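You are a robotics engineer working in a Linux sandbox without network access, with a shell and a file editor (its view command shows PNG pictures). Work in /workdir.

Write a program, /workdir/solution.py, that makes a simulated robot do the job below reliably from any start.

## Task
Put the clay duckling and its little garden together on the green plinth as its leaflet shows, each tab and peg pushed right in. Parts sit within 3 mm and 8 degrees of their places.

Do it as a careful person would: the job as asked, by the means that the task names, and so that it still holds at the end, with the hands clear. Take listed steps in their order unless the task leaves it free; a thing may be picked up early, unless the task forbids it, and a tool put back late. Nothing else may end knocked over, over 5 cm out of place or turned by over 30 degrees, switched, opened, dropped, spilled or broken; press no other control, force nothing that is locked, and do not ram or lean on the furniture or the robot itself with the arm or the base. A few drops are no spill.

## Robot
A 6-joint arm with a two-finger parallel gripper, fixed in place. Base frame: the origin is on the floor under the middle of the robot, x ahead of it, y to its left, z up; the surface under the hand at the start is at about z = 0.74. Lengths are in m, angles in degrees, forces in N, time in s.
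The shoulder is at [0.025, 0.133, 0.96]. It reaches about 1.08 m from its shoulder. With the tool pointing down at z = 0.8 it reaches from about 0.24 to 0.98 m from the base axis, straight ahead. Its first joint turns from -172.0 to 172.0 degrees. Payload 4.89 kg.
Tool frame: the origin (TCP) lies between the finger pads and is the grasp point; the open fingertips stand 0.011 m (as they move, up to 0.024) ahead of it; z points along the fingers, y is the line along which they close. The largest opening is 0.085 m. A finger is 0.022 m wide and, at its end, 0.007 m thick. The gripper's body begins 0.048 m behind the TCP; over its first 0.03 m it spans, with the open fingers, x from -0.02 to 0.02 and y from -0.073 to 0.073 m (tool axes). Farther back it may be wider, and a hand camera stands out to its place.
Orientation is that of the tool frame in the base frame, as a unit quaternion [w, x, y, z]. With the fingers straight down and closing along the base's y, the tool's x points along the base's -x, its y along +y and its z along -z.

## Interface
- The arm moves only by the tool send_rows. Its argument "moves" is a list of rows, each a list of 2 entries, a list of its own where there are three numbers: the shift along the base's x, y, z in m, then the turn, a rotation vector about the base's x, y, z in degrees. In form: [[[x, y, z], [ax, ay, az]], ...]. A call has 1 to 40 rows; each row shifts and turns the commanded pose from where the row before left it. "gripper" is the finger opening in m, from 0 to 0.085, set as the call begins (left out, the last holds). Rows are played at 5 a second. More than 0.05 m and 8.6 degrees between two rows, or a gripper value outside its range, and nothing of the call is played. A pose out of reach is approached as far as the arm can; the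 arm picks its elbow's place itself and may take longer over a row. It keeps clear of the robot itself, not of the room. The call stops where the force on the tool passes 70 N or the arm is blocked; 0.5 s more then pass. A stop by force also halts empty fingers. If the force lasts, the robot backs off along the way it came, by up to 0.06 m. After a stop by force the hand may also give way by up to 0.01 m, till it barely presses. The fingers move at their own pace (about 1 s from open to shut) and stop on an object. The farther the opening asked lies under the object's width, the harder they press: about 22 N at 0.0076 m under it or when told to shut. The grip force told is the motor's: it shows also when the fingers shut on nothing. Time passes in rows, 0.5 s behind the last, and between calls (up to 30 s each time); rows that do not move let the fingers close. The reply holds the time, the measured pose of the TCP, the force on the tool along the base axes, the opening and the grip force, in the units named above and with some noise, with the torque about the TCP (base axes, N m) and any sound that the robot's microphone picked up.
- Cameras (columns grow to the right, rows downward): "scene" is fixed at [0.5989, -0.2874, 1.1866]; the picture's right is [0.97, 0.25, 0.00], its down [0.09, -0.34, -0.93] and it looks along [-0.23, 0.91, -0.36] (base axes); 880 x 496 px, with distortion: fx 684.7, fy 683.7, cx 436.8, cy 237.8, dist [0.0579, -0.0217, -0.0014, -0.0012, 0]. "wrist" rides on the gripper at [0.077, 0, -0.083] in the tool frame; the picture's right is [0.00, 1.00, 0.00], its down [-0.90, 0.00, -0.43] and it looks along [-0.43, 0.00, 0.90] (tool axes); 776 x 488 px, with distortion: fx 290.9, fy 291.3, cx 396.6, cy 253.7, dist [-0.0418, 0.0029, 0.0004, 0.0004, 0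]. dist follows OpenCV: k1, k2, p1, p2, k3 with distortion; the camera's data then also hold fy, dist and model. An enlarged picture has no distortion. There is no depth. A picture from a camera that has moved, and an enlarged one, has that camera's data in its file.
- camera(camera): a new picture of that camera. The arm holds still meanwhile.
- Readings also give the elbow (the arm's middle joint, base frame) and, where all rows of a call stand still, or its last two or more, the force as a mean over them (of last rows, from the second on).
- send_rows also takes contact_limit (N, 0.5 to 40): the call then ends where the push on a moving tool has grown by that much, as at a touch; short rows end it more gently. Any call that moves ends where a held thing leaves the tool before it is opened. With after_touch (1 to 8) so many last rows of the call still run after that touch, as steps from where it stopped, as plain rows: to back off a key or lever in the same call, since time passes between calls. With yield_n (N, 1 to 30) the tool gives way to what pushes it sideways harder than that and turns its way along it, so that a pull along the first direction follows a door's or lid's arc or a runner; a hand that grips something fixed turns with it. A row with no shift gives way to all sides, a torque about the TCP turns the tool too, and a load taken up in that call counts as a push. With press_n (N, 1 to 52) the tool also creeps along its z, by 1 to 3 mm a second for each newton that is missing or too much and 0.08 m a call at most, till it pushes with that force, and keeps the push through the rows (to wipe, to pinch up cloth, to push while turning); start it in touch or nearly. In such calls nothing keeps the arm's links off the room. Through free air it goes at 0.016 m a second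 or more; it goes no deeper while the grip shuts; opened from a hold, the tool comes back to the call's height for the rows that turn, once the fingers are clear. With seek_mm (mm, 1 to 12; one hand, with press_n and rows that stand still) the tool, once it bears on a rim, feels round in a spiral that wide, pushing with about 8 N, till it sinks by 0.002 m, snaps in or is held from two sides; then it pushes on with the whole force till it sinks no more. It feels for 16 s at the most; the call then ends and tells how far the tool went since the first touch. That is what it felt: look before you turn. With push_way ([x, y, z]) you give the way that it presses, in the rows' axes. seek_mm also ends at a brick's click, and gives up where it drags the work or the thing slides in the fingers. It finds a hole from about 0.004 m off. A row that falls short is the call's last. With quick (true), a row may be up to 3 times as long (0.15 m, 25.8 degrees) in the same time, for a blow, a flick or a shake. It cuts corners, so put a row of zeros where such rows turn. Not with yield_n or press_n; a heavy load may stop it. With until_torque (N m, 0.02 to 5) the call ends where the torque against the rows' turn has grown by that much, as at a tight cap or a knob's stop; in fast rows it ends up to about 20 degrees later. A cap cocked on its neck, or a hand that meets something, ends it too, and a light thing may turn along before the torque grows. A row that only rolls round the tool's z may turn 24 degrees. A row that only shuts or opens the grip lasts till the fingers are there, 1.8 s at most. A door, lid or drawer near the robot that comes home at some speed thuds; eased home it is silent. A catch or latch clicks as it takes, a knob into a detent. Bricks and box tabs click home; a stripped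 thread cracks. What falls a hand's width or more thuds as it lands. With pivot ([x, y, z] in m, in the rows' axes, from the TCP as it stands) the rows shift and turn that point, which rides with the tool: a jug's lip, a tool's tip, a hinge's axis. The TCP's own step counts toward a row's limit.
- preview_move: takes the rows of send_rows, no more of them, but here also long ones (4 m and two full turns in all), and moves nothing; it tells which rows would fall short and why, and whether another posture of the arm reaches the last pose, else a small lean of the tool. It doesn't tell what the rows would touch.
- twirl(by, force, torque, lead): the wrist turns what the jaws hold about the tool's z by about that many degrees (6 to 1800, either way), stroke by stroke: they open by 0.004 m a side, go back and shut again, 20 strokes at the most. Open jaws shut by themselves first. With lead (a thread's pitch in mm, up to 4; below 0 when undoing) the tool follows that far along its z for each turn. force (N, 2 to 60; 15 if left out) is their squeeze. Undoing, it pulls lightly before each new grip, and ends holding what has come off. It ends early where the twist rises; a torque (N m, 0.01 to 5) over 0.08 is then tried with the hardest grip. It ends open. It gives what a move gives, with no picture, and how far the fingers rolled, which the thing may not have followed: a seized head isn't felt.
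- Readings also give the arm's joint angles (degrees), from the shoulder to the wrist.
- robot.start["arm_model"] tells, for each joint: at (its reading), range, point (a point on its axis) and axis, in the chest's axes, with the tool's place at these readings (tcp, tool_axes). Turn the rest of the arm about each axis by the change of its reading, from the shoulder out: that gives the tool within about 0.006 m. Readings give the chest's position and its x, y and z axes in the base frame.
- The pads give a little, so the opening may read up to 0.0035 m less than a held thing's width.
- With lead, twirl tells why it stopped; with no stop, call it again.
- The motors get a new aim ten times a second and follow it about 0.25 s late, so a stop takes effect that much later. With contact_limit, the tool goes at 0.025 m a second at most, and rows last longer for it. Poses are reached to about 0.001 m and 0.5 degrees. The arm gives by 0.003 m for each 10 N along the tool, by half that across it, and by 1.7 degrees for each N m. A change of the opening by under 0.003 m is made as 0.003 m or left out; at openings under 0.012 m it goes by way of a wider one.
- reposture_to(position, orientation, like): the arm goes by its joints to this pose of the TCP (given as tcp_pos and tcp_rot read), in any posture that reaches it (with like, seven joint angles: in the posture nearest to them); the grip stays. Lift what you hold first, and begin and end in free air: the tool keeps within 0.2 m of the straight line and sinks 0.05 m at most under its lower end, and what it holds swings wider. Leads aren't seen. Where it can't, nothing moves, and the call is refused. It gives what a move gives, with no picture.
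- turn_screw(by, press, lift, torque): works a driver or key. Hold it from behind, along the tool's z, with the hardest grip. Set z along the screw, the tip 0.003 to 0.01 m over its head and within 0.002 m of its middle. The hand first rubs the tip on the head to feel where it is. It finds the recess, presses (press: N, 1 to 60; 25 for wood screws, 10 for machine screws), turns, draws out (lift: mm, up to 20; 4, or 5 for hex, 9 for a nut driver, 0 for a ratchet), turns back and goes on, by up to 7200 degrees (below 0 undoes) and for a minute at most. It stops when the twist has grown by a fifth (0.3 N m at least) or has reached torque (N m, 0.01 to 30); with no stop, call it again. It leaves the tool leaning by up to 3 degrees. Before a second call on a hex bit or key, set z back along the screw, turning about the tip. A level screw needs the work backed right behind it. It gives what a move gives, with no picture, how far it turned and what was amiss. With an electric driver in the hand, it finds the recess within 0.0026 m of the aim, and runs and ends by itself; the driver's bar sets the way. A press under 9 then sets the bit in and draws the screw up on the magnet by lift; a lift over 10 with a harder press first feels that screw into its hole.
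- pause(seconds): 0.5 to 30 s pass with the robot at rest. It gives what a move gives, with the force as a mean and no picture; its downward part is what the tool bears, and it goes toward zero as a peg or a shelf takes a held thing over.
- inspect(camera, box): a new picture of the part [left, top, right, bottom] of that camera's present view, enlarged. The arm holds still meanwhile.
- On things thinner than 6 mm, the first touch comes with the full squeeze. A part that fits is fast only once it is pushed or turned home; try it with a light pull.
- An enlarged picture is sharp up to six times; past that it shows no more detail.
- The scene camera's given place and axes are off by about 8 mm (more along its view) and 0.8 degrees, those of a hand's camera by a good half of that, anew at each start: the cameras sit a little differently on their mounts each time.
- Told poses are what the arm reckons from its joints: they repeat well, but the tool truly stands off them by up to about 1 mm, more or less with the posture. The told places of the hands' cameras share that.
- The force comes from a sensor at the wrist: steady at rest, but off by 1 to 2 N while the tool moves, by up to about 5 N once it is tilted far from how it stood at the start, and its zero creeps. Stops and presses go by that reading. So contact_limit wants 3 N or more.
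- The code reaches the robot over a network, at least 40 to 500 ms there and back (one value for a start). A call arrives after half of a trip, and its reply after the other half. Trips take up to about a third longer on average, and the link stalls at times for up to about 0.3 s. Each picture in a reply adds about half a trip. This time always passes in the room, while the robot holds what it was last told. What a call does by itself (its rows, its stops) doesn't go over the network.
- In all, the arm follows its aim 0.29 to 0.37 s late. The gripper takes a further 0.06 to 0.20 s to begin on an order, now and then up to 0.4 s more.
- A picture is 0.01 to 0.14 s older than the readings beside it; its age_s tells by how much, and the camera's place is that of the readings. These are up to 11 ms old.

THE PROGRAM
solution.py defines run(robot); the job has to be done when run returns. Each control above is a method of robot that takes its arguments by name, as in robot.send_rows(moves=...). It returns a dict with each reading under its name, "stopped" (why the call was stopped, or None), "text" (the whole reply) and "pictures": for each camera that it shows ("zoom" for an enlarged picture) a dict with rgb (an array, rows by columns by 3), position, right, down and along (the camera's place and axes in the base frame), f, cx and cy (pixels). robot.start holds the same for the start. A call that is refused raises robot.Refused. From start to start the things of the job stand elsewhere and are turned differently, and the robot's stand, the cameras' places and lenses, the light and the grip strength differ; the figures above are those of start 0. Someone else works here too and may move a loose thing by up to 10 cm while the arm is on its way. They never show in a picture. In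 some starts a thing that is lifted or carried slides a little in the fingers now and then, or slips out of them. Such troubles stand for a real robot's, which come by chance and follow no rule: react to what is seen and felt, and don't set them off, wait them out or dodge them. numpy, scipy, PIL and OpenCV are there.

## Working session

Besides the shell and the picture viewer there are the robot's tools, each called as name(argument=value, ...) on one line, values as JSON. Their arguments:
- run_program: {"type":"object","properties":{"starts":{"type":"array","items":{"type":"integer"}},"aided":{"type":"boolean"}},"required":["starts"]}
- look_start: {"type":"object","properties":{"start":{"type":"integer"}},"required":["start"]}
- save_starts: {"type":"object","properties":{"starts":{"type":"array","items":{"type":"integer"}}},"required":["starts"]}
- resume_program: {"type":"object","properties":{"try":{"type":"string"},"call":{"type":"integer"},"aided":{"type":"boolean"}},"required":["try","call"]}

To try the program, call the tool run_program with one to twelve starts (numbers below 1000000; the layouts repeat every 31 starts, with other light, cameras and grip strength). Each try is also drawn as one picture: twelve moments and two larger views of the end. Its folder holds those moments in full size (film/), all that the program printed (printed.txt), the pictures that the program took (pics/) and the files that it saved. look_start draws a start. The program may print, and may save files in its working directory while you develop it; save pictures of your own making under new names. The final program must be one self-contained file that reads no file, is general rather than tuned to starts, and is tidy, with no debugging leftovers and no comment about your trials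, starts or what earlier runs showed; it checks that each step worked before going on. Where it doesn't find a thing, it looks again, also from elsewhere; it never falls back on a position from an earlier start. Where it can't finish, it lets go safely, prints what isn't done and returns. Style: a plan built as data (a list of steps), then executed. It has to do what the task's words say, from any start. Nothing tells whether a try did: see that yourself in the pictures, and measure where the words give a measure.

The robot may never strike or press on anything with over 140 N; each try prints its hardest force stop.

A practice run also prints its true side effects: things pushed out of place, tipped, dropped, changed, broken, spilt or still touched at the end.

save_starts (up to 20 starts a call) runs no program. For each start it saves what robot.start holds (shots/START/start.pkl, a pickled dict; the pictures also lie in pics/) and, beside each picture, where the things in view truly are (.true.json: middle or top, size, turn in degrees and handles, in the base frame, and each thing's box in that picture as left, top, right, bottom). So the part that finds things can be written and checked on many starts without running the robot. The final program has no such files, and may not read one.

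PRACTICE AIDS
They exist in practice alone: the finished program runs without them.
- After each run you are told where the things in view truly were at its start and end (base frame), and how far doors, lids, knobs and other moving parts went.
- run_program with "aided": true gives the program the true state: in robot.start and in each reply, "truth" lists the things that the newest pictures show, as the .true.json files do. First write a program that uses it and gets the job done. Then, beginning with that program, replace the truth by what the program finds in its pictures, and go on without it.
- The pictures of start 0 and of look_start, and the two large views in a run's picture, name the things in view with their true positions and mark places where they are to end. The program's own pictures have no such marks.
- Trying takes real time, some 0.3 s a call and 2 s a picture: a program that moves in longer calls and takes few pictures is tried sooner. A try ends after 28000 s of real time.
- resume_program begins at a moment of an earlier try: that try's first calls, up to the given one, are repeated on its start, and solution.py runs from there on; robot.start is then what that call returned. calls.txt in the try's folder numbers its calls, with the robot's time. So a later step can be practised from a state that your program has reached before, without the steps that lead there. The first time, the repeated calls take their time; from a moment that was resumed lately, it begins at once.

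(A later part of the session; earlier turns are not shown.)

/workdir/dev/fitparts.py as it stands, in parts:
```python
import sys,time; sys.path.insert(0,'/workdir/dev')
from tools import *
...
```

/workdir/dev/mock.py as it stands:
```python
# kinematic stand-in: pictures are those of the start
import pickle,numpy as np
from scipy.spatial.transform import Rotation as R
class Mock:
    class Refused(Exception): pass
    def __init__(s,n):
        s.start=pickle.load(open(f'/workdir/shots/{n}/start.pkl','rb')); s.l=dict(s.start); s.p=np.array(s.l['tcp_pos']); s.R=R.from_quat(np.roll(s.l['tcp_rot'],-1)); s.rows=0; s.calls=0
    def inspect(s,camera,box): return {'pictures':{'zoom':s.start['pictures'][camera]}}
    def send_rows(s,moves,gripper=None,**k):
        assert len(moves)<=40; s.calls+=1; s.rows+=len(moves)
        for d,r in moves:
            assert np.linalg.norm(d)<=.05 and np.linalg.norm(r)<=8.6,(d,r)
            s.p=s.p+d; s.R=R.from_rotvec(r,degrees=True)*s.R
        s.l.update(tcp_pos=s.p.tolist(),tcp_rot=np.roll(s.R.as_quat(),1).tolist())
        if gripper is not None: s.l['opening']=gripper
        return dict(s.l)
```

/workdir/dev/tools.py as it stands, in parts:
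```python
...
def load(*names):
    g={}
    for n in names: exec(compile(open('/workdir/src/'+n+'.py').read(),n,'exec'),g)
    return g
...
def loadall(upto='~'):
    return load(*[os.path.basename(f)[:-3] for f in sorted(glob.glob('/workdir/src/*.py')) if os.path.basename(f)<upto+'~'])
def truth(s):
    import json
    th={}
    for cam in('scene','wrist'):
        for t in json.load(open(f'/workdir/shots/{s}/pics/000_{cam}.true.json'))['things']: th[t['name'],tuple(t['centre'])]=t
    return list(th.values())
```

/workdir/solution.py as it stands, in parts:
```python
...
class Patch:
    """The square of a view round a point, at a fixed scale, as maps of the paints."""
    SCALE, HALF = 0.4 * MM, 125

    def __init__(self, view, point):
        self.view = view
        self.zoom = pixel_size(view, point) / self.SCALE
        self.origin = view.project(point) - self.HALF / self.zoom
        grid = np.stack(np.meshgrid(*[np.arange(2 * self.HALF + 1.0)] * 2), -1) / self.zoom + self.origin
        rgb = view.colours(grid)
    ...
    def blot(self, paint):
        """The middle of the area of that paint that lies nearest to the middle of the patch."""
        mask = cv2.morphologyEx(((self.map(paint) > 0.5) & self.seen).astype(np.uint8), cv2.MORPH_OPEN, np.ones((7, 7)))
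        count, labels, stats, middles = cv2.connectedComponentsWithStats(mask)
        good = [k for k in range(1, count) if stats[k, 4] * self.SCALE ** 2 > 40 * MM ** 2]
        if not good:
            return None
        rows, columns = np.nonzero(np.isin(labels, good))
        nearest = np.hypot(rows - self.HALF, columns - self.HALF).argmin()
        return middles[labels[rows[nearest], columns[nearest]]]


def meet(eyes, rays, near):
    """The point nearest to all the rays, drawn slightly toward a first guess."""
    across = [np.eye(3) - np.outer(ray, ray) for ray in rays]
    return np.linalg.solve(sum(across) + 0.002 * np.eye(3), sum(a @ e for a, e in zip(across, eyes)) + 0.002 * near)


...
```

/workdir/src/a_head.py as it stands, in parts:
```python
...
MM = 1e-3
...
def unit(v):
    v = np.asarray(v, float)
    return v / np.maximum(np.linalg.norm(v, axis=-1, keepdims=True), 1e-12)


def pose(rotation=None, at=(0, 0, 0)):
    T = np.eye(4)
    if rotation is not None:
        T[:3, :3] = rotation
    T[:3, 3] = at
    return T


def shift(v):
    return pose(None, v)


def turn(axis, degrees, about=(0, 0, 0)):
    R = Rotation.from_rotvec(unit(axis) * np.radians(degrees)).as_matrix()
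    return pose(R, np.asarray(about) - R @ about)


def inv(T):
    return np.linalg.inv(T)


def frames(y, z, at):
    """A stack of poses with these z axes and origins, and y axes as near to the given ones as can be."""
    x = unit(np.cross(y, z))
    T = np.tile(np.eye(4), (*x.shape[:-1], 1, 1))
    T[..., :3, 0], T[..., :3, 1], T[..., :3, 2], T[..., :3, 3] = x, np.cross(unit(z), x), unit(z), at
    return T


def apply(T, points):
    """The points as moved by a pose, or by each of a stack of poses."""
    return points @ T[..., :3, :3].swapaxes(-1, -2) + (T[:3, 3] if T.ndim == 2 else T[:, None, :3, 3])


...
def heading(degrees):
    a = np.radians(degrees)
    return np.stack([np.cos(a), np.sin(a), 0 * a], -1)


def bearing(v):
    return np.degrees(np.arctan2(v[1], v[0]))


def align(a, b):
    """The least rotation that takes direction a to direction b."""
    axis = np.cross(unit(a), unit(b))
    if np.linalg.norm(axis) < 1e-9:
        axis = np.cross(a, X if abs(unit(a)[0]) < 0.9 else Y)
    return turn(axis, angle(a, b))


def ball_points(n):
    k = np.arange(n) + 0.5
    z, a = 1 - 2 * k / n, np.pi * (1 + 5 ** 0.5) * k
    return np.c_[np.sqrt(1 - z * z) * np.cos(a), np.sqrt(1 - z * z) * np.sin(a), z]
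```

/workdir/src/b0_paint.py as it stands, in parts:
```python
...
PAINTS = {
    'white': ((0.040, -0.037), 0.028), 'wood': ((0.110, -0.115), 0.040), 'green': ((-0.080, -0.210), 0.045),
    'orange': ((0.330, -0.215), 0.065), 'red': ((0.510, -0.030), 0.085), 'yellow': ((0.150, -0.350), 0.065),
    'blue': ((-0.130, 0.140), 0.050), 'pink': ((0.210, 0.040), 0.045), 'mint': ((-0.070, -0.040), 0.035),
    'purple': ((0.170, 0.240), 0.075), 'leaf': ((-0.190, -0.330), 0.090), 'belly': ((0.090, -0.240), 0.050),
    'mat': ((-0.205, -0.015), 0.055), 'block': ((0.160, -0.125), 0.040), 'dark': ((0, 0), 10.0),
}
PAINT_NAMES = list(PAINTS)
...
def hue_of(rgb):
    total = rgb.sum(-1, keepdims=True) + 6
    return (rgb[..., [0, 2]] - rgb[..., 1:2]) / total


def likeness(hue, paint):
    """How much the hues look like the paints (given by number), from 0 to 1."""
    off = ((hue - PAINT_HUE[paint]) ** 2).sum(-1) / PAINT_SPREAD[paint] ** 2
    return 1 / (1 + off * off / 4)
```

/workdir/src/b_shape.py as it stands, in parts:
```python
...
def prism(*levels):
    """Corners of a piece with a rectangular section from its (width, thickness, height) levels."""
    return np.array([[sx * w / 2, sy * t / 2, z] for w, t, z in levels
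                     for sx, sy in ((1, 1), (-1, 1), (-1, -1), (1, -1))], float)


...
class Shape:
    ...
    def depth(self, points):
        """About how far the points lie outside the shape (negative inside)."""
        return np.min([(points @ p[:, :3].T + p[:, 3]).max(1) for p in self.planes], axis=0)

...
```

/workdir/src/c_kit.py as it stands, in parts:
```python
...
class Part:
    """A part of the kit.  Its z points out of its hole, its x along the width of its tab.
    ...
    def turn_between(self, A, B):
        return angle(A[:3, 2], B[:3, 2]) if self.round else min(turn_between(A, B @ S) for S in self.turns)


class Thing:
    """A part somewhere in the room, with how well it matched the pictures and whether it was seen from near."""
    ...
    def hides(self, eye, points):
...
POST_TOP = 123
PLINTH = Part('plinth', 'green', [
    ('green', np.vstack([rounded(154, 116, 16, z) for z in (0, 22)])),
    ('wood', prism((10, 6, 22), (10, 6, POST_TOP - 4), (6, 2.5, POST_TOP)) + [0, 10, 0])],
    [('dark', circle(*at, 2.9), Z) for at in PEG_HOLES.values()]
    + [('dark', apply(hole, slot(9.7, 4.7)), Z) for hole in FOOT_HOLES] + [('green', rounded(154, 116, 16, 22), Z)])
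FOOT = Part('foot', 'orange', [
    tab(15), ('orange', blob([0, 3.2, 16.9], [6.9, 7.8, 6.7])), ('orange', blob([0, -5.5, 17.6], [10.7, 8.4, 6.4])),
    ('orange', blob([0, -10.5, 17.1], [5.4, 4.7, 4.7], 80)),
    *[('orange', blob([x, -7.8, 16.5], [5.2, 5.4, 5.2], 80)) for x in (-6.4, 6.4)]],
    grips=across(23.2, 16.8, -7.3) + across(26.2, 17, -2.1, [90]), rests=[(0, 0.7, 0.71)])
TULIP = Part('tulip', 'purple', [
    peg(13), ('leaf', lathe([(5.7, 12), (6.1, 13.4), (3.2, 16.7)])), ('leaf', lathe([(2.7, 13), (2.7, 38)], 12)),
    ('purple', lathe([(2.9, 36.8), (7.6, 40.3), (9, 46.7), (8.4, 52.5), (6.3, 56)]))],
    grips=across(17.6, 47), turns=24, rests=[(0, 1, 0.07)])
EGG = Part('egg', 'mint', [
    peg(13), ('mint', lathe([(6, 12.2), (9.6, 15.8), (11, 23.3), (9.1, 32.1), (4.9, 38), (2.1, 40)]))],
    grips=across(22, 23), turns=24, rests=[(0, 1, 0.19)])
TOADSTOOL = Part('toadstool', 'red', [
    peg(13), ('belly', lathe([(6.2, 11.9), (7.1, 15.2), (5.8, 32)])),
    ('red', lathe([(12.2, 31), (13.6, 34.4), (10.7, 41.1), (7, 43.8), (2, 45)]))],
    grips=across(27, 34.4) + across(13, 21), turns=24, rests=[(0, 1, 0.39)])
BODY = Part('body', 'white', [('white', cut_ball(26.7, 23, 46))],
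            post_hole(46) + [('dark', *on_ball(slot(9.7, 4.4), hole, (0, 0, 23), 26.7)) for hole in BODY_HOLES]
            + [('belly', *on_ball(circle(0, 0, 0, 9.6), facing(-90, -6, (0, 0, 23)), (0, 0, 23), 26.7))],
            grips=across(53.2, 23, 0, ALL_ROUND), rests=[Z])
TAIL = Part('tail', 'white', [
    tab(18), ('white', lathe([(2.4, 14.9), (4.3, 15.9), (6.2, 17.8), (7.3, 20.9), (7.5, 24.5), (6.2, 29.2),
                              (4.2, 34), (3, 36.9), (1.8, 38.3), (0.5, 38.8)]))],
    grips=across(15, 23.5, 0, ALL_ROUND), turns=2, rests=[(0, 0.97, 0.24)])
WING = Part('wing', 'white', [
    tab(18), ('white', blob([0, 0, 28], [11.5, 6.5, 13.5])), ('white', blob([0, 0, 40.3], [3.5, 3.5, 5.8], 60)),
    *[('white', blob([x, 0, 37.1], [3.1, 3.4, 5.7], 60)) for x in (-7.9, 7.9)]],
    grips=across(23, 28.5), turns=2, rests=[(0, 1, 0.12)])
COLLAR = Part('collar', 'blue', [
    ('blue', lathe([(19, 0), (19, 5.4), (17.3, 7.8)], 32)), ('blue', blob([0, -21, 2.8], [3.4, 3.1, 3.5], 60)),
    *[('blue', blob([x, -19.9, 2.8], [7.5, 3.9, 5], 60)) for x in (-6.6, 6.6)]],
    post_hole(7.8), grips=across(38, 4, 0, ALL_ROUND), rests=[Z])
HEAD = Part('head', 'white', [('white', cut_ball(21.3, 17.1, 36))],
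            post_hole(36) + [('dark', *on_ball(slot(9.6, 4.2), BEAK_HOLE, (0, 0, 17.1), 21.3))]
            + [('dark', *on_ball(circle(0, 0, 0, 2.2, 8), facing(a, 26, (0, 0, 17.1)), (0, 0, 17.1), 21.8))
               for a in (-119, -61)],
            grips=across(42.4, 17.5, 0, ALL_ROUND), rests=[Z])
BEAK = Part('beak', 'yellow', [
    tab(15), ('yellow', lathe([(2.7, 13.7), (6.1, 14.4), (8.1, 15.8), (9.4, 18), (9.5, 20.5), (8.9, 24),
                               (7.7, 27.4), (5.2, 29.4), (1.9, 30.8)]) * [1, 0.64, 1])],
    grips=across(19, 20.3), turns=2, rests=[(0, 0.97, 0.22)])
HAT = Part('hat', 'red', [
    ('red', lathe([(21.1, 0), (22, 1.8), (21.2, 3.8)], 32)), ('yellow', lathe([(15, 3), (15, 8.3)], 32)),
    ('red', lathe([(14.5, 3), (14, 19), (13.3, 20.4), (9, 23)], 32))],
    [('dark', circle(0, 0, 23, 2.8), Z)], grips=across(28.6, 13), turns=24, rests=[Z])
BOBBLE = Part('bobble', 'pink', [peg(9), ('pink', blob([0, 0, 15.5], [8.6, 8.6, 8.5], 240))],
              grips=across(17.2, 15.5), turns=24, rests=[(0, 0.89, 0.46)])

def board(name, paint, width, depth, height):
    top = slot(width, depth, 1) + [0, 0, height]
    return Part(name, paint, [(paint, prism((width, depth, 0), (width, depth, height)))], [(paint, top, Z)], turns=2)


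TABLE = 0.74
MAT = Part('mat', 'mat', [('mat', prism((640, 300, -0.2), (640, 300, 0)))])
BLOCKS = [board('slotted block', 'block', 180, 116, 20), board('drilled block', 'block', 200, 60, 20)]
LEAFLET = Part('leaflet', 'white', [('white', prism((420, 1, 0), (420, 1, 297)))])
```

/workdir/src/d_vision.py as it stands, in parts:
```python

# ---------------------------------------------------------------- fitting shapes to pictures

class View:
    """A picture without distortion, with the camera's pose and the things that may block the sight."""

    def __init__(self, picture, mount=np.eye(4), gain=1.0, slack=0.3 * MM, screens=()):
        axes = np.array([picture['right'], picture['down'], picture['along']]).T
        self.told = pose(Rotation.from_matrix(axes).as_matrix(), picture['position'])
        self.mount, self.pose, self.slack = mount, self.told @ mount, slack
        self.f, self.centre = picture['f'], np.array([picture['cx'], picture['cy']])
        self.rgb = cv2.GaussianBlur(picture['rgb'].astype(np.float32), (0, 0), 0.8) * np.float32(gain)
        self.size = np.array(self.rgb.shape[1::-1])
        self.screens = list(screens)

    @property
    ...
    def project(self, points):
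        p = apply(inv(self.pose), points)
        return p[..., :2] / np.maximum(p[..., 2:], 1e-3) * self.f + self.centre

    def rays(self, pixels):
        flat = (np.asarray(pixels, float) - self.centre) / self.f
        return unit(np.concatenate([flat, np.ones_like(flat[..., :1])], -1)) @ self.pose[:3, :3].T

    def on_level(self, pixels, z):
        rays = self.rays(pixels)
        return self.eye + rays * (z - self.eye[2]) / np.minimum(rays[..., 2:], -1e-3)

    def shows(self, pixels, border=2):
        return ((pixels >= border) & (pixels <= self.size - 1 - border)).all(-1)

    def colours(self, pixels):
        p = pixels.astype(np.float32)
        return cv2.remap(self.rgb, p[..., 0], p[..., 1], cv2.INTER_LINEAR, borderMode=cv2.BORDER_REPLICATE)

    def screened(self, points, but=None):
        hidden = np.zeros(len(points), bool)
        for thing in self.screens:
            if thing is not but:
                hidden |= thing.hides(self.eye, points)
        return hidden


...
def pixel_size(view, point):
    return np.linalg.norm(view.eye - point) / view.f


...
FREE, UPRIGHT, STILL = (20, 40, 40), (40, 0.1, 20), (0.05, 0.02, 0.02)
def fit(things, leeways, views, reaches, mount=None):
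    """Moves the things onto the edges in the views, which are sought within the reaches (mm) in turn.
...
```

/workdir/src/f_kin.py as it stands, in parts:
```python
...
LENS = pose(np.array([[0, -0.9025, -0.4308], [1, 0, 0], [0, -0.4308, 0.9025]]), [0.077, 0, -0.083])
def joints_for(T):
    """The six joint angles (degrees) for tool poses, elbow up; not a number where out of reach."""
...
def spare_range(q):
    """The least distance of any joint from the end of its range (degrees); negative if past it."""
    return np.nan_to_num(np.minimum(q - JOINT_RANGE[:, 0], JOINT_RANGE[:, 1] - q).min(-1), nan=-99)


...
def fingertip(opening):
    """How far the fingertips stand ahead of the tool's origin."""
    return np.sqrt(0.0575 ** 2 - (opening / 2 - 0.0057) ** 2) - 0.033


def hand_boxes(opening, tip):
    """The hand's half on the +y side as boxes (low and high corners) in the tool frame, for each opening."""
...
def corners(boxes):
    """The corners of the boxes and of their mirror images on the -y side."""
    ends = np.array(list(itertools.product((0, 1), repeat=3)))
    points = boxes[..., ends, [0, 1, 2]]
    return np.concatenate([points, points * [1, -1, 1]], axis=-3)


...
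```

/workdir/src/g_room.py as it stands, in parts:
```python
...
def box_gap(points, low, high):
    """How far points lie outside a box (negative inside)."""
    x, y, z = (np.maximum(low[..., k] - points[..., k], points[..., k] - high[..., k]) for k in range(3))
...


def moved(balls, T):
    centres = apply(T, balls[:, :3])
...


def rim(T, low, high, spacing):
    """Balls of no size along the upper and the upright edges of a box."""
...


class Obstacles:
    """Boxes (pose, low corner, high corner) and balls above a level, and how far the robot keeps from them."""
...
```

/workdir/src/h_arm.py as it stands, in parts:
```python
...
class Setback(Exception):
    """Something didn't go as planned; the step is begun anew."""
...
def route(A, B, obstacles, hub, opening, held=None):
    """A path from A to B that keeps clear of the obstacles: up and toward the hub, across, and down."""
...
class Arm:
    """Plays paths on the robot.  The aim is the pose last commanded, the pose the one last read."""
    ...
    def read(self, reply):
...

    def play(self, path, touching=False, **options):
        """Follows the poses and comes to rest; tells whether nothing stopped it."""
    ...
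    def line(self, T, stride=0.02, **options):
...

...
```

View /tmp/a.png

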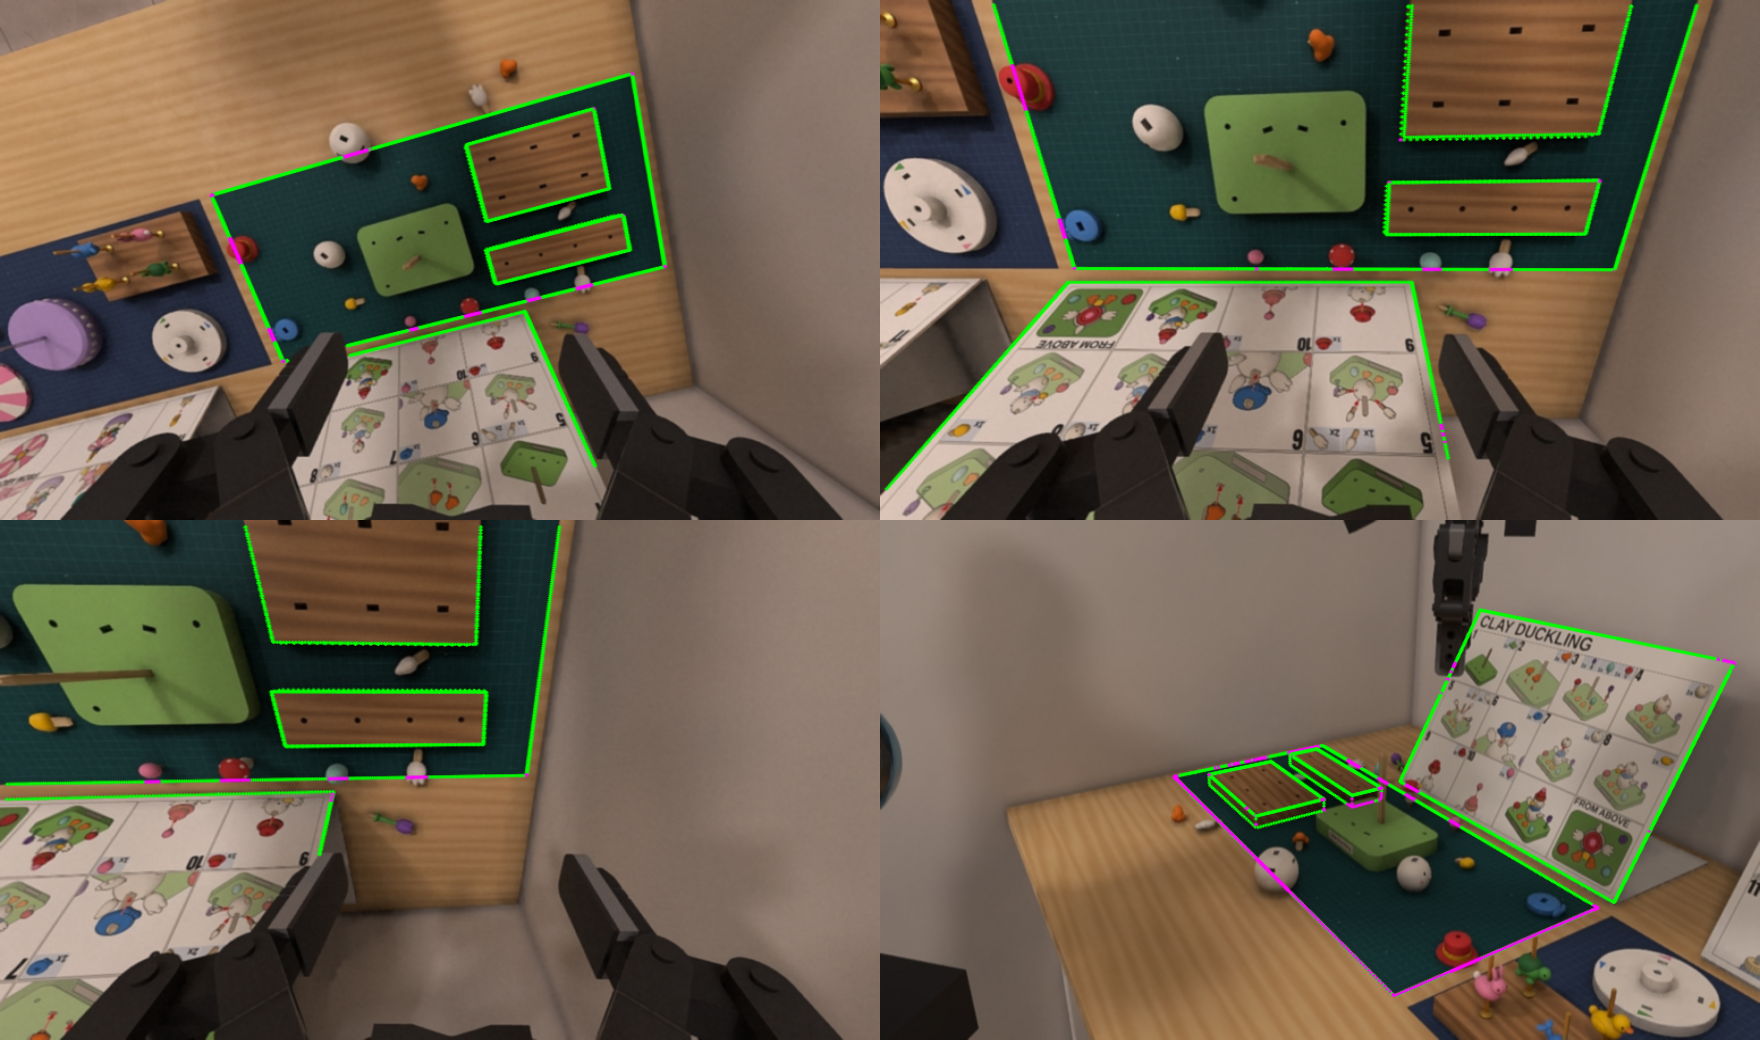

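```bash
cd /workdir && python3 - <<'E'
p='/workdir/src/c_kit.py'; s=open(p).read()
s=s.replace("board('drilled block', 'block', 200, 60, 20)","board('drilled block', 'block', 204, 56, 20)")
s=s.replace("prism((420, 1, 0), (420, 1, 297))","prism((420, 1, 0), (420, 1, 300))")
s=s.replace('''

def board(''','''LOOSE_PARTS = [FOOT, TULIP, EGG, TOADSTOOL, BODY, TAIL, WING, COLLAR, HEAD, BEAK, HAT, BOBBLE]


def board(''')
s+='''LEAN = turn(X, -30) @ shift([0, 0, 5 * MM])
# low and high corners in the mat's frame (m): two walls, then the other kit with its leaflet
FURNITURE = np.array([[[-1, -2, -1], [-0.333, 2, 2]], [[-2, 0.36, -1], [2, 1, 2]],
                      [[0.36, -0.145, -1], [1, 0.15, 0.025]], [[0.39, -0.135, -1], [1, 0.15, 0.09]],
                      [[0.57, -0.1, -1], [1, 0.4, 0.3]], [[0.43, 0.16, -1], [1, 0.4, 0.3]]])
WORK_AREA = np.array([[-0.334, -0.42, -1], [0.385, 0.35, 1]])
'''
open(p,'w').write(s)

p='/workdir/src/b0_paint.py'; s=open(p).read()
s=s.replace("'block': ((0.160, -0.125), 0.040)","'block': ((0.148, -0.125), 0.040)")
s+='''

def painted(hue, paint):
    """Where the hues look like that paint, and more so than like any ground that they may lie on."""
    off = {p: np.linalg.norm(hue - np.float32(PAINTS[p][0]), axis=-1) for p in {paint, 'wood', 'block', 'mat', 'green'}}
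    return (off[paint] < 1.5 * PAINTS[paint][1]) & (off[paint] <= np.min(list(off.values()), axis=0))
'''
open(p,'w').write(s)
E
cat > src/e_search.py <<'E'


# ---------------------------------------------------------------- finding things

def locate(part, views, middle, span, cell):
    """The pose in which a flat part's top best covers its paint, within a span round a point on the table."""
    steps = np.arange(-span, span, cell)
    grid = np.stack(np.meshgrid(middle[0] + steps, middle[1] + steps, [TABLE]), -1)[:, :, 0]
    size = np.ptp(part.shape.corners[0], axis=0)
    votes, voters = 0, 0.2
    for view in views:
        pixels = view.project(grid + size[2] * Z)
        seen = view.shows(pixels) & ~view.screened(grid.reshape(-1, 3) + 0.025 * Z).reshape(grid.shape[:2])
        votes, voters = votes + seen * (painted(hue_of(view.colours(pixels)), part.paint) - 0.3), voters + seen
    votes = (votes / voters).astype(np.float32)
    reach = int(np.hypot(*size[:2]) / 2 / cell) + 4
    offsets = np.stack(np.meshgrid(*[np.arange(-reach, reach + 1) * cell] * 2, [0]), -1)[:, :, 0]
    best = []
    for yaw in range(0, 180, 3):
        outside = (abs(apply(turn(Z, -yaw), offsets)) - size / 2)[..., :2].max(-1)
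        stencil = np.where(outside < 0, 1, -2.0 * (outside < 3 * cell))
        match = cv2.filter2D(votes, -1, stencil, borderType=cv2.BORDER_CONSTANT)
        best.append((match.max() / (outside < 0).sum(), yaw, match.argmax()))
    score, yaw, k = max(best)
    thing = Thing(part, shift(grid.reshape(-1, 3)[k]) @ turn(Z, yaw))
    thing.score = score / 0.7
    return thing


def blots(view, paint):
    """The middles and areas (px) of the spots of that paint on the open ground of a view."""
    mask = (painted(view.hue, paint) & view.ground).astype(np.uint8)
    pixel = (view.eye[2] - TABLE) / view.f
    mask = cv2.morphologyEx(mask, cv2.MORPH_OPEN, np.ones((max(2, round(3 * MM / pixel)),) * 2))
    _, _, stats, middles = cv2.connectedComponentsWithStats(mask)
    return [(at, area) for at, area in zip(middles[1:], stats[1:, 4]) if area * pixel ** 2 > 45 * MM ** 2]


class Patch:
    """The square of a view round a point, at a fixed scale, as maps of the paints."""
    SCALE, HALF = 0.4 * MM, 125

    def __init__(self, view, point):
        self.view = view
        self.zoom = pixel_size(view, point) / self.SCALE
        self.origin = view.project(point) - self.HALF / self.zoom
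        grid = np.stack(np.meshgrid(*[np.arange(2 * self.HALF + 1.0)] * 2), -1) / self.zoom + self.origin
        rgb = view.colours(grid)
        column, row = np.clip(np.rint(grid), 0, view.size - 1).astype(int).transpose(2, 0, 1)
        self.seen = view.shows(grid) & view.ground[row, column]
        light = rgb.sum(-1) + 10
        around = cv2.morphologyEx(light, cv2.MORPH_CLOSE, np.ones((23, 23), np.uint8))
        self.dark = np.clip((0.78 - light / around) / 0.2, 0, 1)
        self.hue = hue_of(rgb)

    def map(self, paint):
        if paint == 'dark':
            return self.dark
        return np.where(self.seen, likeness(self.hue, PAINT_NAMES.index(paint)), 0.5).astype(np.float32)

    def place(self, points):
        return (self.view.project(points) - self.origin) * self.zoom

    def blot(self, paint):
        """The middle of the area of that paint that lies nearest to the middle of the patch."""
        mask = cv2.morphologyEx((painted(self.hue, paint) & self.seen).astype(np.uint8), cv2.MORPH_OPEN, np.ones((7, 7)))
        count, labels, stats, middles = cv2.connectedComponentsWithStats(mask)
        good = [k for k in range(1, count) if stats[k, 4] * self.SCALE ** 2 > 30 * MM ** 2]
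        if not good:
            return None
        rows, columns = np.nonzero(np.isin(labels, good))
        nearest = np.hypot(rows - self.HALF, columns - self.HALF).argmin()
        return middles[labels[rows[nearest], columns[nearest]]]


def meet(eyes, rays, near):
    """The point nearest to all the rays, drawn slightly toward a first guess."""
    across = [np.eye(3) - np.outer(ray, ray) for ray in rays]
    return np.linalg.solve(sum(across) + 0.002 * np.eye(3), sum(a @ e for a, e in zip(across, eyes)) + 0.002 * near)


def orientations(part):
    """Rotations that cover all the ways in which the part may lie, more densely those in which it rests."""
    tumbled = [align(up, Z) for up in ball_points(400 if part.round else 170)]
    yaws = range(0, 360, 18)
    if part.round:
        rotations = [inv(T) for T in tumbled]
    else:
        rotations = [turn(Z, a) @ T for T, up in zip(tumbled, ball_points(170)) for a in yaws
                     if len(part.turns) == 1 or up[1] > -0.1]
    rotations += [turn(Z, a) @ align(up, Z) for up in [*part.rests, Z] for a in range(0, 360, 6)]
    return np.array(rotations)[:, :3, :3]


ORIENTATIONS = {}


def search(part, patches, near, tries):
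    """Poses of the part round a point that explain the colours in the patches, the best first."""
    points, normals, paints, areas = part.spots
    if part not in ORIENTATIONS:
        ORIENTATIONS[part] = orientations(part)
    rotations = ORIENTATIONS[part]
    found = [(patch, patch.blot(part.paint)) for patch in patches]
    found = [(patch, blot) for patch, blot in found if blot is not None]
    if not found:
        return []
    centre = meet([p.view.eye for p, _ in found], [p.view.rays(b / p.zoom + p.origin) for p, b in found], near)
    main = paints == PAINT_NAMES.index(part.paint)
    core = points[main].mean(0)
    scores = np.zeros(len(rotations))
    for patch, blot in found:
        sight = unit(patch.view.eye - centre)
        weight = (np.maximum((sight @ rotations) @ normals.T, 0) * areas).astype(np.float32)
        flatten = (patch.place(centre + MM * np.eye(3)) - patch.place(centre)).T / MM
        pixels = (flatten @ rotations).astype(np.float32) @ (points - core).T.astype(np.float32)
        mass = weight * main
        pixels += (blot - np.einsum('nk,nik->ni', mass, pixels) / mass.sum(1)[:, None])[:, :, None]
        column, row = np.clip(pixels + 0.5, 0, 2 * Patch.HALF).astype(np.int16).swapaxes(0, 1)
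        own = patch.map(part.paint)
        for k in np.unique(paints):
            paint = PAINT_NAMES[k]
            value = 2 * patch.map(paint) - 1
            if paint != 'dark' and paint != part.paint:
                value = np.where(own > 0.5, 0, value * (0.4 if paint == 'wood' else 1))
            value = cv2.GaussianBlur(value.astype(np.float32), (0, 0), 2.5)
            mine = paints == k
            scores += (weight[:, mine] * (value[row[:, mine], column[:, mine]] + 0.6 * (paint == 'dark'))).sum(1)
    poses = []
    for k in np.argsort(-scores)[:300]:
        T = pose(rotations[k], centre - rotations[k] @ core)
        if all(part.turn_between(T, other) > 22 for other in poses):
            poses.append(T)
            if len(poses) == tries:
                break
    return poses


def lowest(thing):
    return apply(thing.pose, thing.part.shape.points)[:, 2].min()


def identify(paint, views, near, tries, guesses=()):
    """The part of that paint, and its pose, that best matches the views round a point."""
    patches = [Patch(view, near) for view in views]
    things = [Thing(part, T) for part in LOOSE_PARTS if part.paint == paint for T in search(part, patches, near, tries)]
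    things += [Thing(guess.part, guess.pose) for guess in guesses]
    for reaches, keep in (((4, 3, 2), 4), ((2, 1.5, 1, 0.8, 0.7), 1)):
        for thing in things:
            fit([thing], [FREE], views, reaches)
            thing.score -= np.clip(0.05 * (TABLE - lowest(thing)) / MM - 0.1, 0, 1)
        things = sorted(things, key=lambda thing: -thing.score)[:keep]
    return things[0] if things else None
E
cat > src/i_shop.py <<'E'


# ---------------------------------------------------------------- the workplace as the robot knows it

def gaze(target, directions, distance, rights):
    """Tool poses whose camera sees the target from those directions, a little above the fingers."""
    own = frames(Y, LENS[:3, :3] @ [0, -0.18, 1], LENS[:3, 3])
    return frames(rights, -directions, target + directions * distance) @ inv(own)


class Workplace:
    """Keeps track of where everything is, moves the arm through it and looks at it."""
    SURVEY = [(0.26, -0.17), (0.26, 0.09), (0.02, 0.09), (-0.21, 0.11), (-0.21, -0.16), (0.02, -0.17)]

    def __init__(self, robot):
        self.robot, self.arm = robot, Arm(robot)
        self.mounts, self.gains = {'wrist': np.eye(4), 'scene': np.eye(4)}, {'wrist': 1.0, 'scene': 1.0}
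        self.scene_pose = View(robot.start['pictures']['scene']).told
        self.mat = self.leaflet = self.plinth = self.held = None
        self.blocks, self.built, self.loose = [], [], []

    # ------------------------------------------------------------ moving

    def obstacles(self, but=()):
        boxes = [(self.mat.pose, *corners) for corners in FURNITURE]
        balls = [rim(*box, 0.015) for box in [(T, [low[0], low[1], 0], high * [0.6, 1, 1]) for T, low, high in boxes[2:4]]]
        if self.plinth is None:
            boxes += [(self.mat.pose, np.array([-1, -0.35, -1]), np.array([1, 1, 0.13])),
                      (self.mat.pose, np.array([-0.25, 0.2, -1]), np.array([1, 1, 0.28]))]
            return Obstacles(TABLE, boxes, balls)
        sheet = (self.leaflet.pose, np.array([-0.212, -0.003, -0.01]), np.array([0.212, 0.12, 0.303]))
        slabs = [(t.pose, t.part.shape.corners[0].min(0), t.part.shape.corners[0].max(0))
                 for t in [self.plinth, *self.blocks]]
        post = np.array([[x, 10, z, 4.6] for x in (-2.2, 2.2) for z in range(24, POST_TOP - 1, 5)]) * MM
        balls += [rim(sheet[0] @ turn(X, 90), [-0.212, -0.01, -0.1], [0.212, 0.303, 0.003], 0.012)]
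        balls += [rim(*slab, 0.006) for slab in slabs] + [moved(post, self.plinth.pose)]
        balls += [moved(t.part.beads + [0, 0, 0, 0 if t.near else MM], t.pose)
                  for t in self.built + self.loose if t not in but]
        return Obstacles(TABLE, boxes + [sheet] + slabs, balls)

    def held_beads(self):
        return None if self.held is None else moved(self.held.part.beads, self.held.pose)

    def go(self, T, opening=None):
        """Takes the tool to a pose by a free path, with the fingers set on the way."""
        widest = max(self.arm.opening, opening or 0)
        hub = apply(self.mat.pose, np.array([0.08, -0.28, 0]))
        path = route(self.arm.aim, T, self.obstacles(), hub, widest, self.held_beads())
        if path is None:
            raise Setback('no free path')
        if not self.arm.play(path, **({} if opening is None else {'gripper': opening})):
            raise Setback(f'the arm was stopped: {self.arm.stopped}')

    # ------------------------------------------------------------ looking

    def hand(self):
        opening = self.arm.opening
        pieces = [*corners(hand_boxes(opening - 1.5 * MM, fingertip(opening) + MM)) / MM,
                  prism((80, 80, -330), (80, 80, -95))]
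        return Thing(Part('hand', 'dark', [('dark', piece) for piece in pieces]), self.arm.pose)

    def picture(self, camera, point=None, half=None):
        """A new view; given a point, enlarged to show half a picture's height (m) round it."""
        start = self.robot.start['pictures'][camera]
        size = np.array(start['rgb'].shape[1::-1])
        low, high = np.zeros(2), size
        if point is not None:
            told = self.arm.pose @ LENS if camera == 'wrist' else self.scene_pose
            local = apply(inv(told @ self.mounts[camera]), point)
            extent = np.clip(half / local[2] * start['f'] * size / size[1], size / 14, size / 2)
            middle = np.clip(local[:2] / local[2] * start['f'] + [start['cx'], start['cy']], extent, size - extent)
            low, high = middle - extent, middle + extent
        box = np.clip([low, high], 0, size).round(1).ravel().tolist()
        picture = self.robot.inspect(camera=camera, box=box)['pictures']['zoom']
        view = View(picture, self.mounts[camera], self.gains[camera], (0.3 if camera == 'wrist' else 0.8) * MM)
        view.hand = self.hand()
        self.screen([view])
        return view

    def screen(self, views):
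        """Tells the views what may hide things, and which of their pixels show open ground."""
        fixed = [t for t in [self.leaflet, self.plinth, *self.blocks] if t is not None]
        for view in views:
            view.screens = [view.hand, *fixed, *self.built, *self.loose]
            if self.leaflet is not None:
                pixels = np.stack(np.meshgrid(*[np.arange(1.5, n, 4) for n in view.size]), -1)
                floor = view.on_level(pixels, TABLE).reshape(-1, 3)
                free = box_gap(apply(inv(self.mat.pose), floor), *WORK_AREA) < 0
                for thing in [view.hand, self.leaflet, *self.built, *self.loose]:
                    free[free] = ~thing.hides(view.eye, floor[free])
                free = cv2.erode(free.reshape(pixels.shape[:2]).astype(np.uint8), np.ones((3, 3)))
                view.ground = cv2.resize(free, tuple(view.size), interpolation=cv2.INTER_NEAREST) > 0

    def view_from_near(self, target, distance, half=None, tilt=20, others=(), but=None, turned=False):
        """Goes where the hand's camera sees the target well and unlike the other views, and takes a picture."""
        tilts, azimuths, rolls = np.reshape(np.meshgrid([1, 12, 24, 36, 48], range(0, 360, 24), range(0, 360, 24)), (3, -1))
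        directions = heading(azimuths) * np.sin(np.radians(tilts))[:, None] + np.outer(np.cos(np.radians(tilts)), Z)
        T = gaze(target, directions, distance, heading(rolls))
        q = joints_for(T)
        gap = self.obstacles().gap(T, 0.085, held=self.held_beads())
        cost = abs(tilts - tilt) / 40 + np.nan_to_num(abs(q - joints_for(self.arm.aim)).max(1)) / 200
        cost += np.where((gap > 12 * MM) & (spare_range(q) > 4), 0, 100) + np.maximum(1 - spare_range(q) / 15, 0)
        for view in others:
            cost += 2.5 * np.maximum(1 - np.degrees(np.arccos(directions @ unit(view.eye - target) * 0.999)) / 48, 0)
            cost += turned * np.maximum(T[:, :3, 1] @ view.pose[:3, 0], 0) * 3
        if self.plinth is not None:
            ring = target + 12 * MM * np.vstack([heading(np.arange(0, 360, 60)), 0 * Z])
            for direction in np.unique(directions, axis=0):
                eye = target + distance * direction
                behind = ring - np.outer((ring[:, 2] - TABLE) / direction[2], direction) + 8 * MM * (ring - target) / 0.012
                bad = self.leaflet.hides(eye, behind) | (box_gap(apply(inv(self.mat.pose), behind), *WORK_AREA) > 0)
                hidden = np.any([t.hides(eye, ring) for t in [self.leaflet, self.plinth, *self.blocks, *self.built,
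                                                             *self.loose] if t is not but], axis=0)
                cost[(directions == direction).all(1)] += 2 * hidden.mean() + 1.5 * bad.mean()
        if cost.min() >= 100:
            raise Setback('no place to look from')
        self.go(T[cost.argmin()], None if self.held else 0.085)
        return self.picture('wrist', None if half is None else target, half)

    def find_mat(self):
        for _ in range(4):
            views = [self.picture('scene'), self.picture('wrist')]
            mat = locate(MAT, views, np.zeros(3), 1.3, 8 * MM)
            if mat.score > 0.3:
                self.mat = Thing(MAT, mat.pose @ turn(Z, 180 * (mat.pose[:3, 1] @ mat.pose[:3, 3] < 0)))
                return
            self.arm.line(shift(0.04 * Z - 0.15 * self.arm.aim[:3, 3] * [1, 1, 0]) @ turn(Z, 20, self.arm.aim[:3, 3])
                          @ self.arm.aim)
        raise Setback('the mat is not to be seen')

    def balance(self, camera, views):
        """Sets a camera's colours by the bare wood in front of the mat."""
        wood = apply(self.mat.pose, np.array([[x, y, 0] for x in np.arange(-0.28, 0.5, 0.02) for y in (-0.2, -0.26, -0.32)]))
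        samples = np.vstack([view.colours(view.project(wood)[None])[0][view.shows(view.project(wood))] for view in views])
        samples = samples[likeness(hue_of(samples), PAINT_NAMES.index('wood')) > 0.3]
        if len(samples) > 20:
            gain = np.float32([147, 111, 73]) / np.median(samples / samples.sum(1)[:, None], 0) / np.median(samples.sum(1))
            self.gains[camera] *= gain
            for view in views:
                view.rgb *= gain

    def find_fixtures(self, views):
        """Finds the mat, the leaflet, the blocks and the plinth, which takes along what is built on it."""
        fit([self.mat], [UPRIGHT], views, (30, 20, 10, 5, 3, 2))
        guesses = [Thing(LEAFLET, self.mat.pose @ shift([x, 0.165, 0]) @ LEAN) for x in np.arange(-0.02, 0.24, 0.03)]
        for guess in guesses:
            fit([guess], [(30, 2, 2)], views[:4], (20, 14, 9, 5, 3))
        self.leaflet = max(guesses, key=lambda guess: guess.score)
        self.screen(views)
        blocks = [locate(block, views, self.mat.middle - 0.1 * self.mat.pose[:3, 0], 0.36, 4 * MM) for block in BLOCKS]
        self.blocks = blocks
        plinth = locate(PLINTH, views, self.mat.middle, 0.4, 4 * MM)
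        guesses = [Thing(PLINTH, plinth.pose @ turn(Z, a)) for a in (0, 180)]
        for guess in blocks + guesses:
            fit([guess], [UPRIGHT], views, (8, 5, 3, 2, 1.5))
        plinth = max(guesses, key=lambda guess: guess.score)
        if plinth.score < 0.3:
            raise Setback('the plinth is not to be seen')
        for thing in self.built:
            thing.pose = plinth.pose @ inv(self.plinth.pose) @ thing.pose
        self.plinth = plinth
        self.screen(views)

    def calibrate(self, views):
        """Corrects the mounts of both cameras against the plinth and the other fixtures."""
        near = []
        for _ in range(4):
            near.append(self.view_from_near(self.plinth.middle - 0.03 * Z, 0.3, 0.1, 30, near, self.plinth, True))
        fixtures = [self.plinth, self.mat, *self.blocks]
        fit(fixtures, [(10, 0.1, 2)] * len(fixtures), views + near, (10, 7, 5, 3, 2, 1.5, 1, 0.8), mount=(6, 0.6, 0.6))
        self.mounts['wrist'] = near[0].mount
        scene = [self.picture('scene')]
        self.balance('scene', scene)
        fit([self.mat], [STILL], scene, (45, 35, 25, 18, 12, 8), mount=(10, 0.8, 0.8))
        self.mounts['scene'] = scene[0].mount
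        scene.append(self.picture('scene', self.plinth.middle, 0.1))
        fit(fixtures, [STILL] * len(fixtures), scene, (10, 7, 5, 3, 2, 1.5, 1), mount=(8, 0.5, 0.5))
        self.mounts['scene'] = scene[0].mount

    def survey(self, shifted=0.0):
        """Looks over the whole table from above and notes everything on it anew."""
        first = self.plinth is None
        if first:
            self.find_mat()
        self.loose = []
        views = [self.view_from_near(apply(self.mat.pose, np.array([x + shifted, y - shifted, 0])), 0.36, tilt=0)
                 for x, y in self.SURVEY]
        if first:
            self.balance('wrist', views)
        self.find_fixtures(views)
        if first:
            self.take_stock(views, self.mat.middle, 1.0, 2)
            self.calibrate(views)
            self.loose = []
        self.take_stock(views, self.mat.middle, 1.0, 4)

    def take_stock(self, views, centre, radius, tries):
        """Finds the loose parts within a radius of a point; those that the views can't show stay as noted."""
        def showing(point):
            usable = [v for v in views if v.shows(v.project(point), 12) and not v.screened(point[None])[0]]
            return sorted(usable, key=lambda v: np.linalg.norm((v.eye - point)[:2]))[:3]

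        def add(paint, point, guesses=()):
            seen = showing(point)
            thing = identify(paint, seen, point, tries, guesses) if seen else None
            if thing is not None and thing.score > 0.33 and not any(
                    other.part.shape.depth(apply(inv(other.pose), thing.middle[None]))[0] < 0
                    for other in self.loose + self.built):
                thing.near = len(seen) > 1 and max(pixel_size(v, point) for v in seen) < 0.5 * MM
                self.loose.append(thing)
                self.screen(views)

        former = [t for t in self.loose if np.linalg.norm((t.middle - centre)[:2]) < radius]
        self.loose = [t for t in self.loose if t not in former]
        self.screen(views)
        for thing in sorted(former, key=lambda t: -t.part.shape.radius):
            if len(showing(thing.middle)) < 2:
                self.loose.append(thing)
                self.screen(views)
            else:
                add(thing.part.paint, thing.middle, [thing])
        for paint in dict.fromkeys(part.paint for part in sorted(LOOSE_PARTS, key=lambda p: -p.shape.radius)):
            tried = []
            while True:
                spots = [(area * pixel_size(view, point) ** 2 * view.rays(at)[2] ** 2, point) for view in views
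                         for at, area in blots(view, paint) for point in [view.on_level(at, TABLE + 14 * MM)]
                         if np.linalg.norm((point - centre)[:2]) < radius
                         and all(np.linalg.norm(point - other) > 8 * MM for other in tried)]
                if not spots:
                    break
                tried.append(max(spots, key=lambda spot: spot[0])[1])
                add(paint, tried[-1])
E
python3 - <<'E'
p='/workdir/src/d_vision.py'; s=open(p).read()
s=s.replace('''        self.screens = list(screens)
''','''        self.hand, self.screens, self.ground = None, [], None

    @cached_property
    def hue(self):
        return hue_of(self.rgb)
''').replace(', screens=()):','):')
open(p,'w').write(s)
E
cat > dev/replay.py <<'E'
import sys,json,time; sys.path.insert(0,'/workdir/dev')
from tools import *
import mock
def report(w,s,np):
    TH=[t for t in truth(s) if max(t['size'])<.06]; out=[]; left=list(w.loose)
    for t in TH:
        c=[x for x in left if np.linalg.norm(x.middle-t['centre'])<.02]
        if not c: out.append('MISSING '+t['name']+str(t['centre'])); continue
        x=min(c,key=lambda x:np.linalg.norm(x.middle-t['centre'])); left.remove(x)
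        tilt=np.degrees(np.arccos(x.pose[2,2])); yaw=np.degrees(np.arctan2(x.pose[1,0],x.pose[0,0]))
        n=len(x.part.turns); dy=0 if n>2 else (yaw-t['yaw']+180/n)%(360/n)-180/n
        e=np.linalg.norm(x.middle-t['centre'])*1000
        out.append(('' if x.part.name in t['name'] else 'WRONG('+t['name']+')')+f"{x.part.name} {x.score:.2f}"+(f" e{e:.0f}" if e>2 else '')+(f" t{tilt:.0f}/{t['tilt']}" if abs(tilt-t['tilt'])>5 else '')+(f" y{dy:.0f}" if abs(dy)>5 else ''))
    print(s,'; '.join(out+[f'EXTRA {x.part.name} {x.score:.2f} {x.middle.round(3)}' for x in left]))
E
cat > /tmp/m.py <<'E'
import sys; sys.path.insert(0,'/workdir/dev')
from replay import *
g=loadall('i'); globals().update(g); np.set_printoptions(precision=3,suppress=True,linewidth=200)
for s in map(int,sys.argv[1:]):
    M,O=pickle.load(open(f'/workdir/runs/009_start{s}/out.pkl','rb')); w=Workplace(mock.Mock(s)); t0=time.time()
    w.find_mat(); t1=time.time(); m0=w.mat.pose; V=[]
    for o in O[2:]:
        w.arm.pose,w.arm.opening=o['T'],o['opening']; v=View(o['pic']); v.hand=w.hand(); V.append(v)
    w.screen(V); w.balance('wrist',V); w.find_fixtures(V); t2=time.time()
    fx=[w.plinth,w.mat,*w.blocks]; fit(fx,[(10,.1,2)]*4,V,(7,5,3,2,1.5),mount=(6,.6,.6))
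    print('mat0 err',(m0-w.mat.pose)[:2,3],round(turn_between(m0,w.mat.pose),1),'gain',w.gains['wrist'],[(round(t.score,2),*(inv(w.mat.pose)@t.pose)[:3,3].round(3).tolist(),round(bearing((inv(w.mat.pose)@t.pose)[:3,0]))) for t in [w.leaflet,*w.blocks,w.plinth]])
    w.take_stock(V,w.mat.middle,1,4); report(w,s,np); print('time',round(t1-t0,1),round(t2-t1,1),round(time.time()-t2,1))
E
python3 /tmp/m.py 0 1 2 6 9 12
```

```text
mat0 err [0.011 0.004] 0.1 gain [0.884 0.89  0.861] [(np.float64(0.91), 0.117, 0.168, 0.006, 0), (np.float64(0.79), -0.16, -0.055, -0.0, 180), (np.float64(0.87), -0.16, 0.075, -0.0, -180), (np.float64(0.91), 0.043, 0.02, -0.0, 1)]
0 foot 0.55 e3; foot 0.69 e2; toadstool 0.59 e3; tulip 0.44 e4; egg 0.79 e3 t6/0; body 0.65 e3 t179/0; wing 0.46 e2; wing 0.69 e3; tail 0.82 e2; collar 0.65 e2; head 0.71 e2; beak 0.76 e3; hat 0.59 e3; bobble 0.85 e2 t6/0
time 0.4 1.9 10.8Traceback (most recent call last):
  File "/tmp/m.py", line 6, in <module>
    w.find_mat(); t1=time.time(); m0=w.mat.pose; V=[]
    ~~~~~~~~~~^^
  File "i_shop", line 129, in find_mat
Setback: the mat is not to be seen
```

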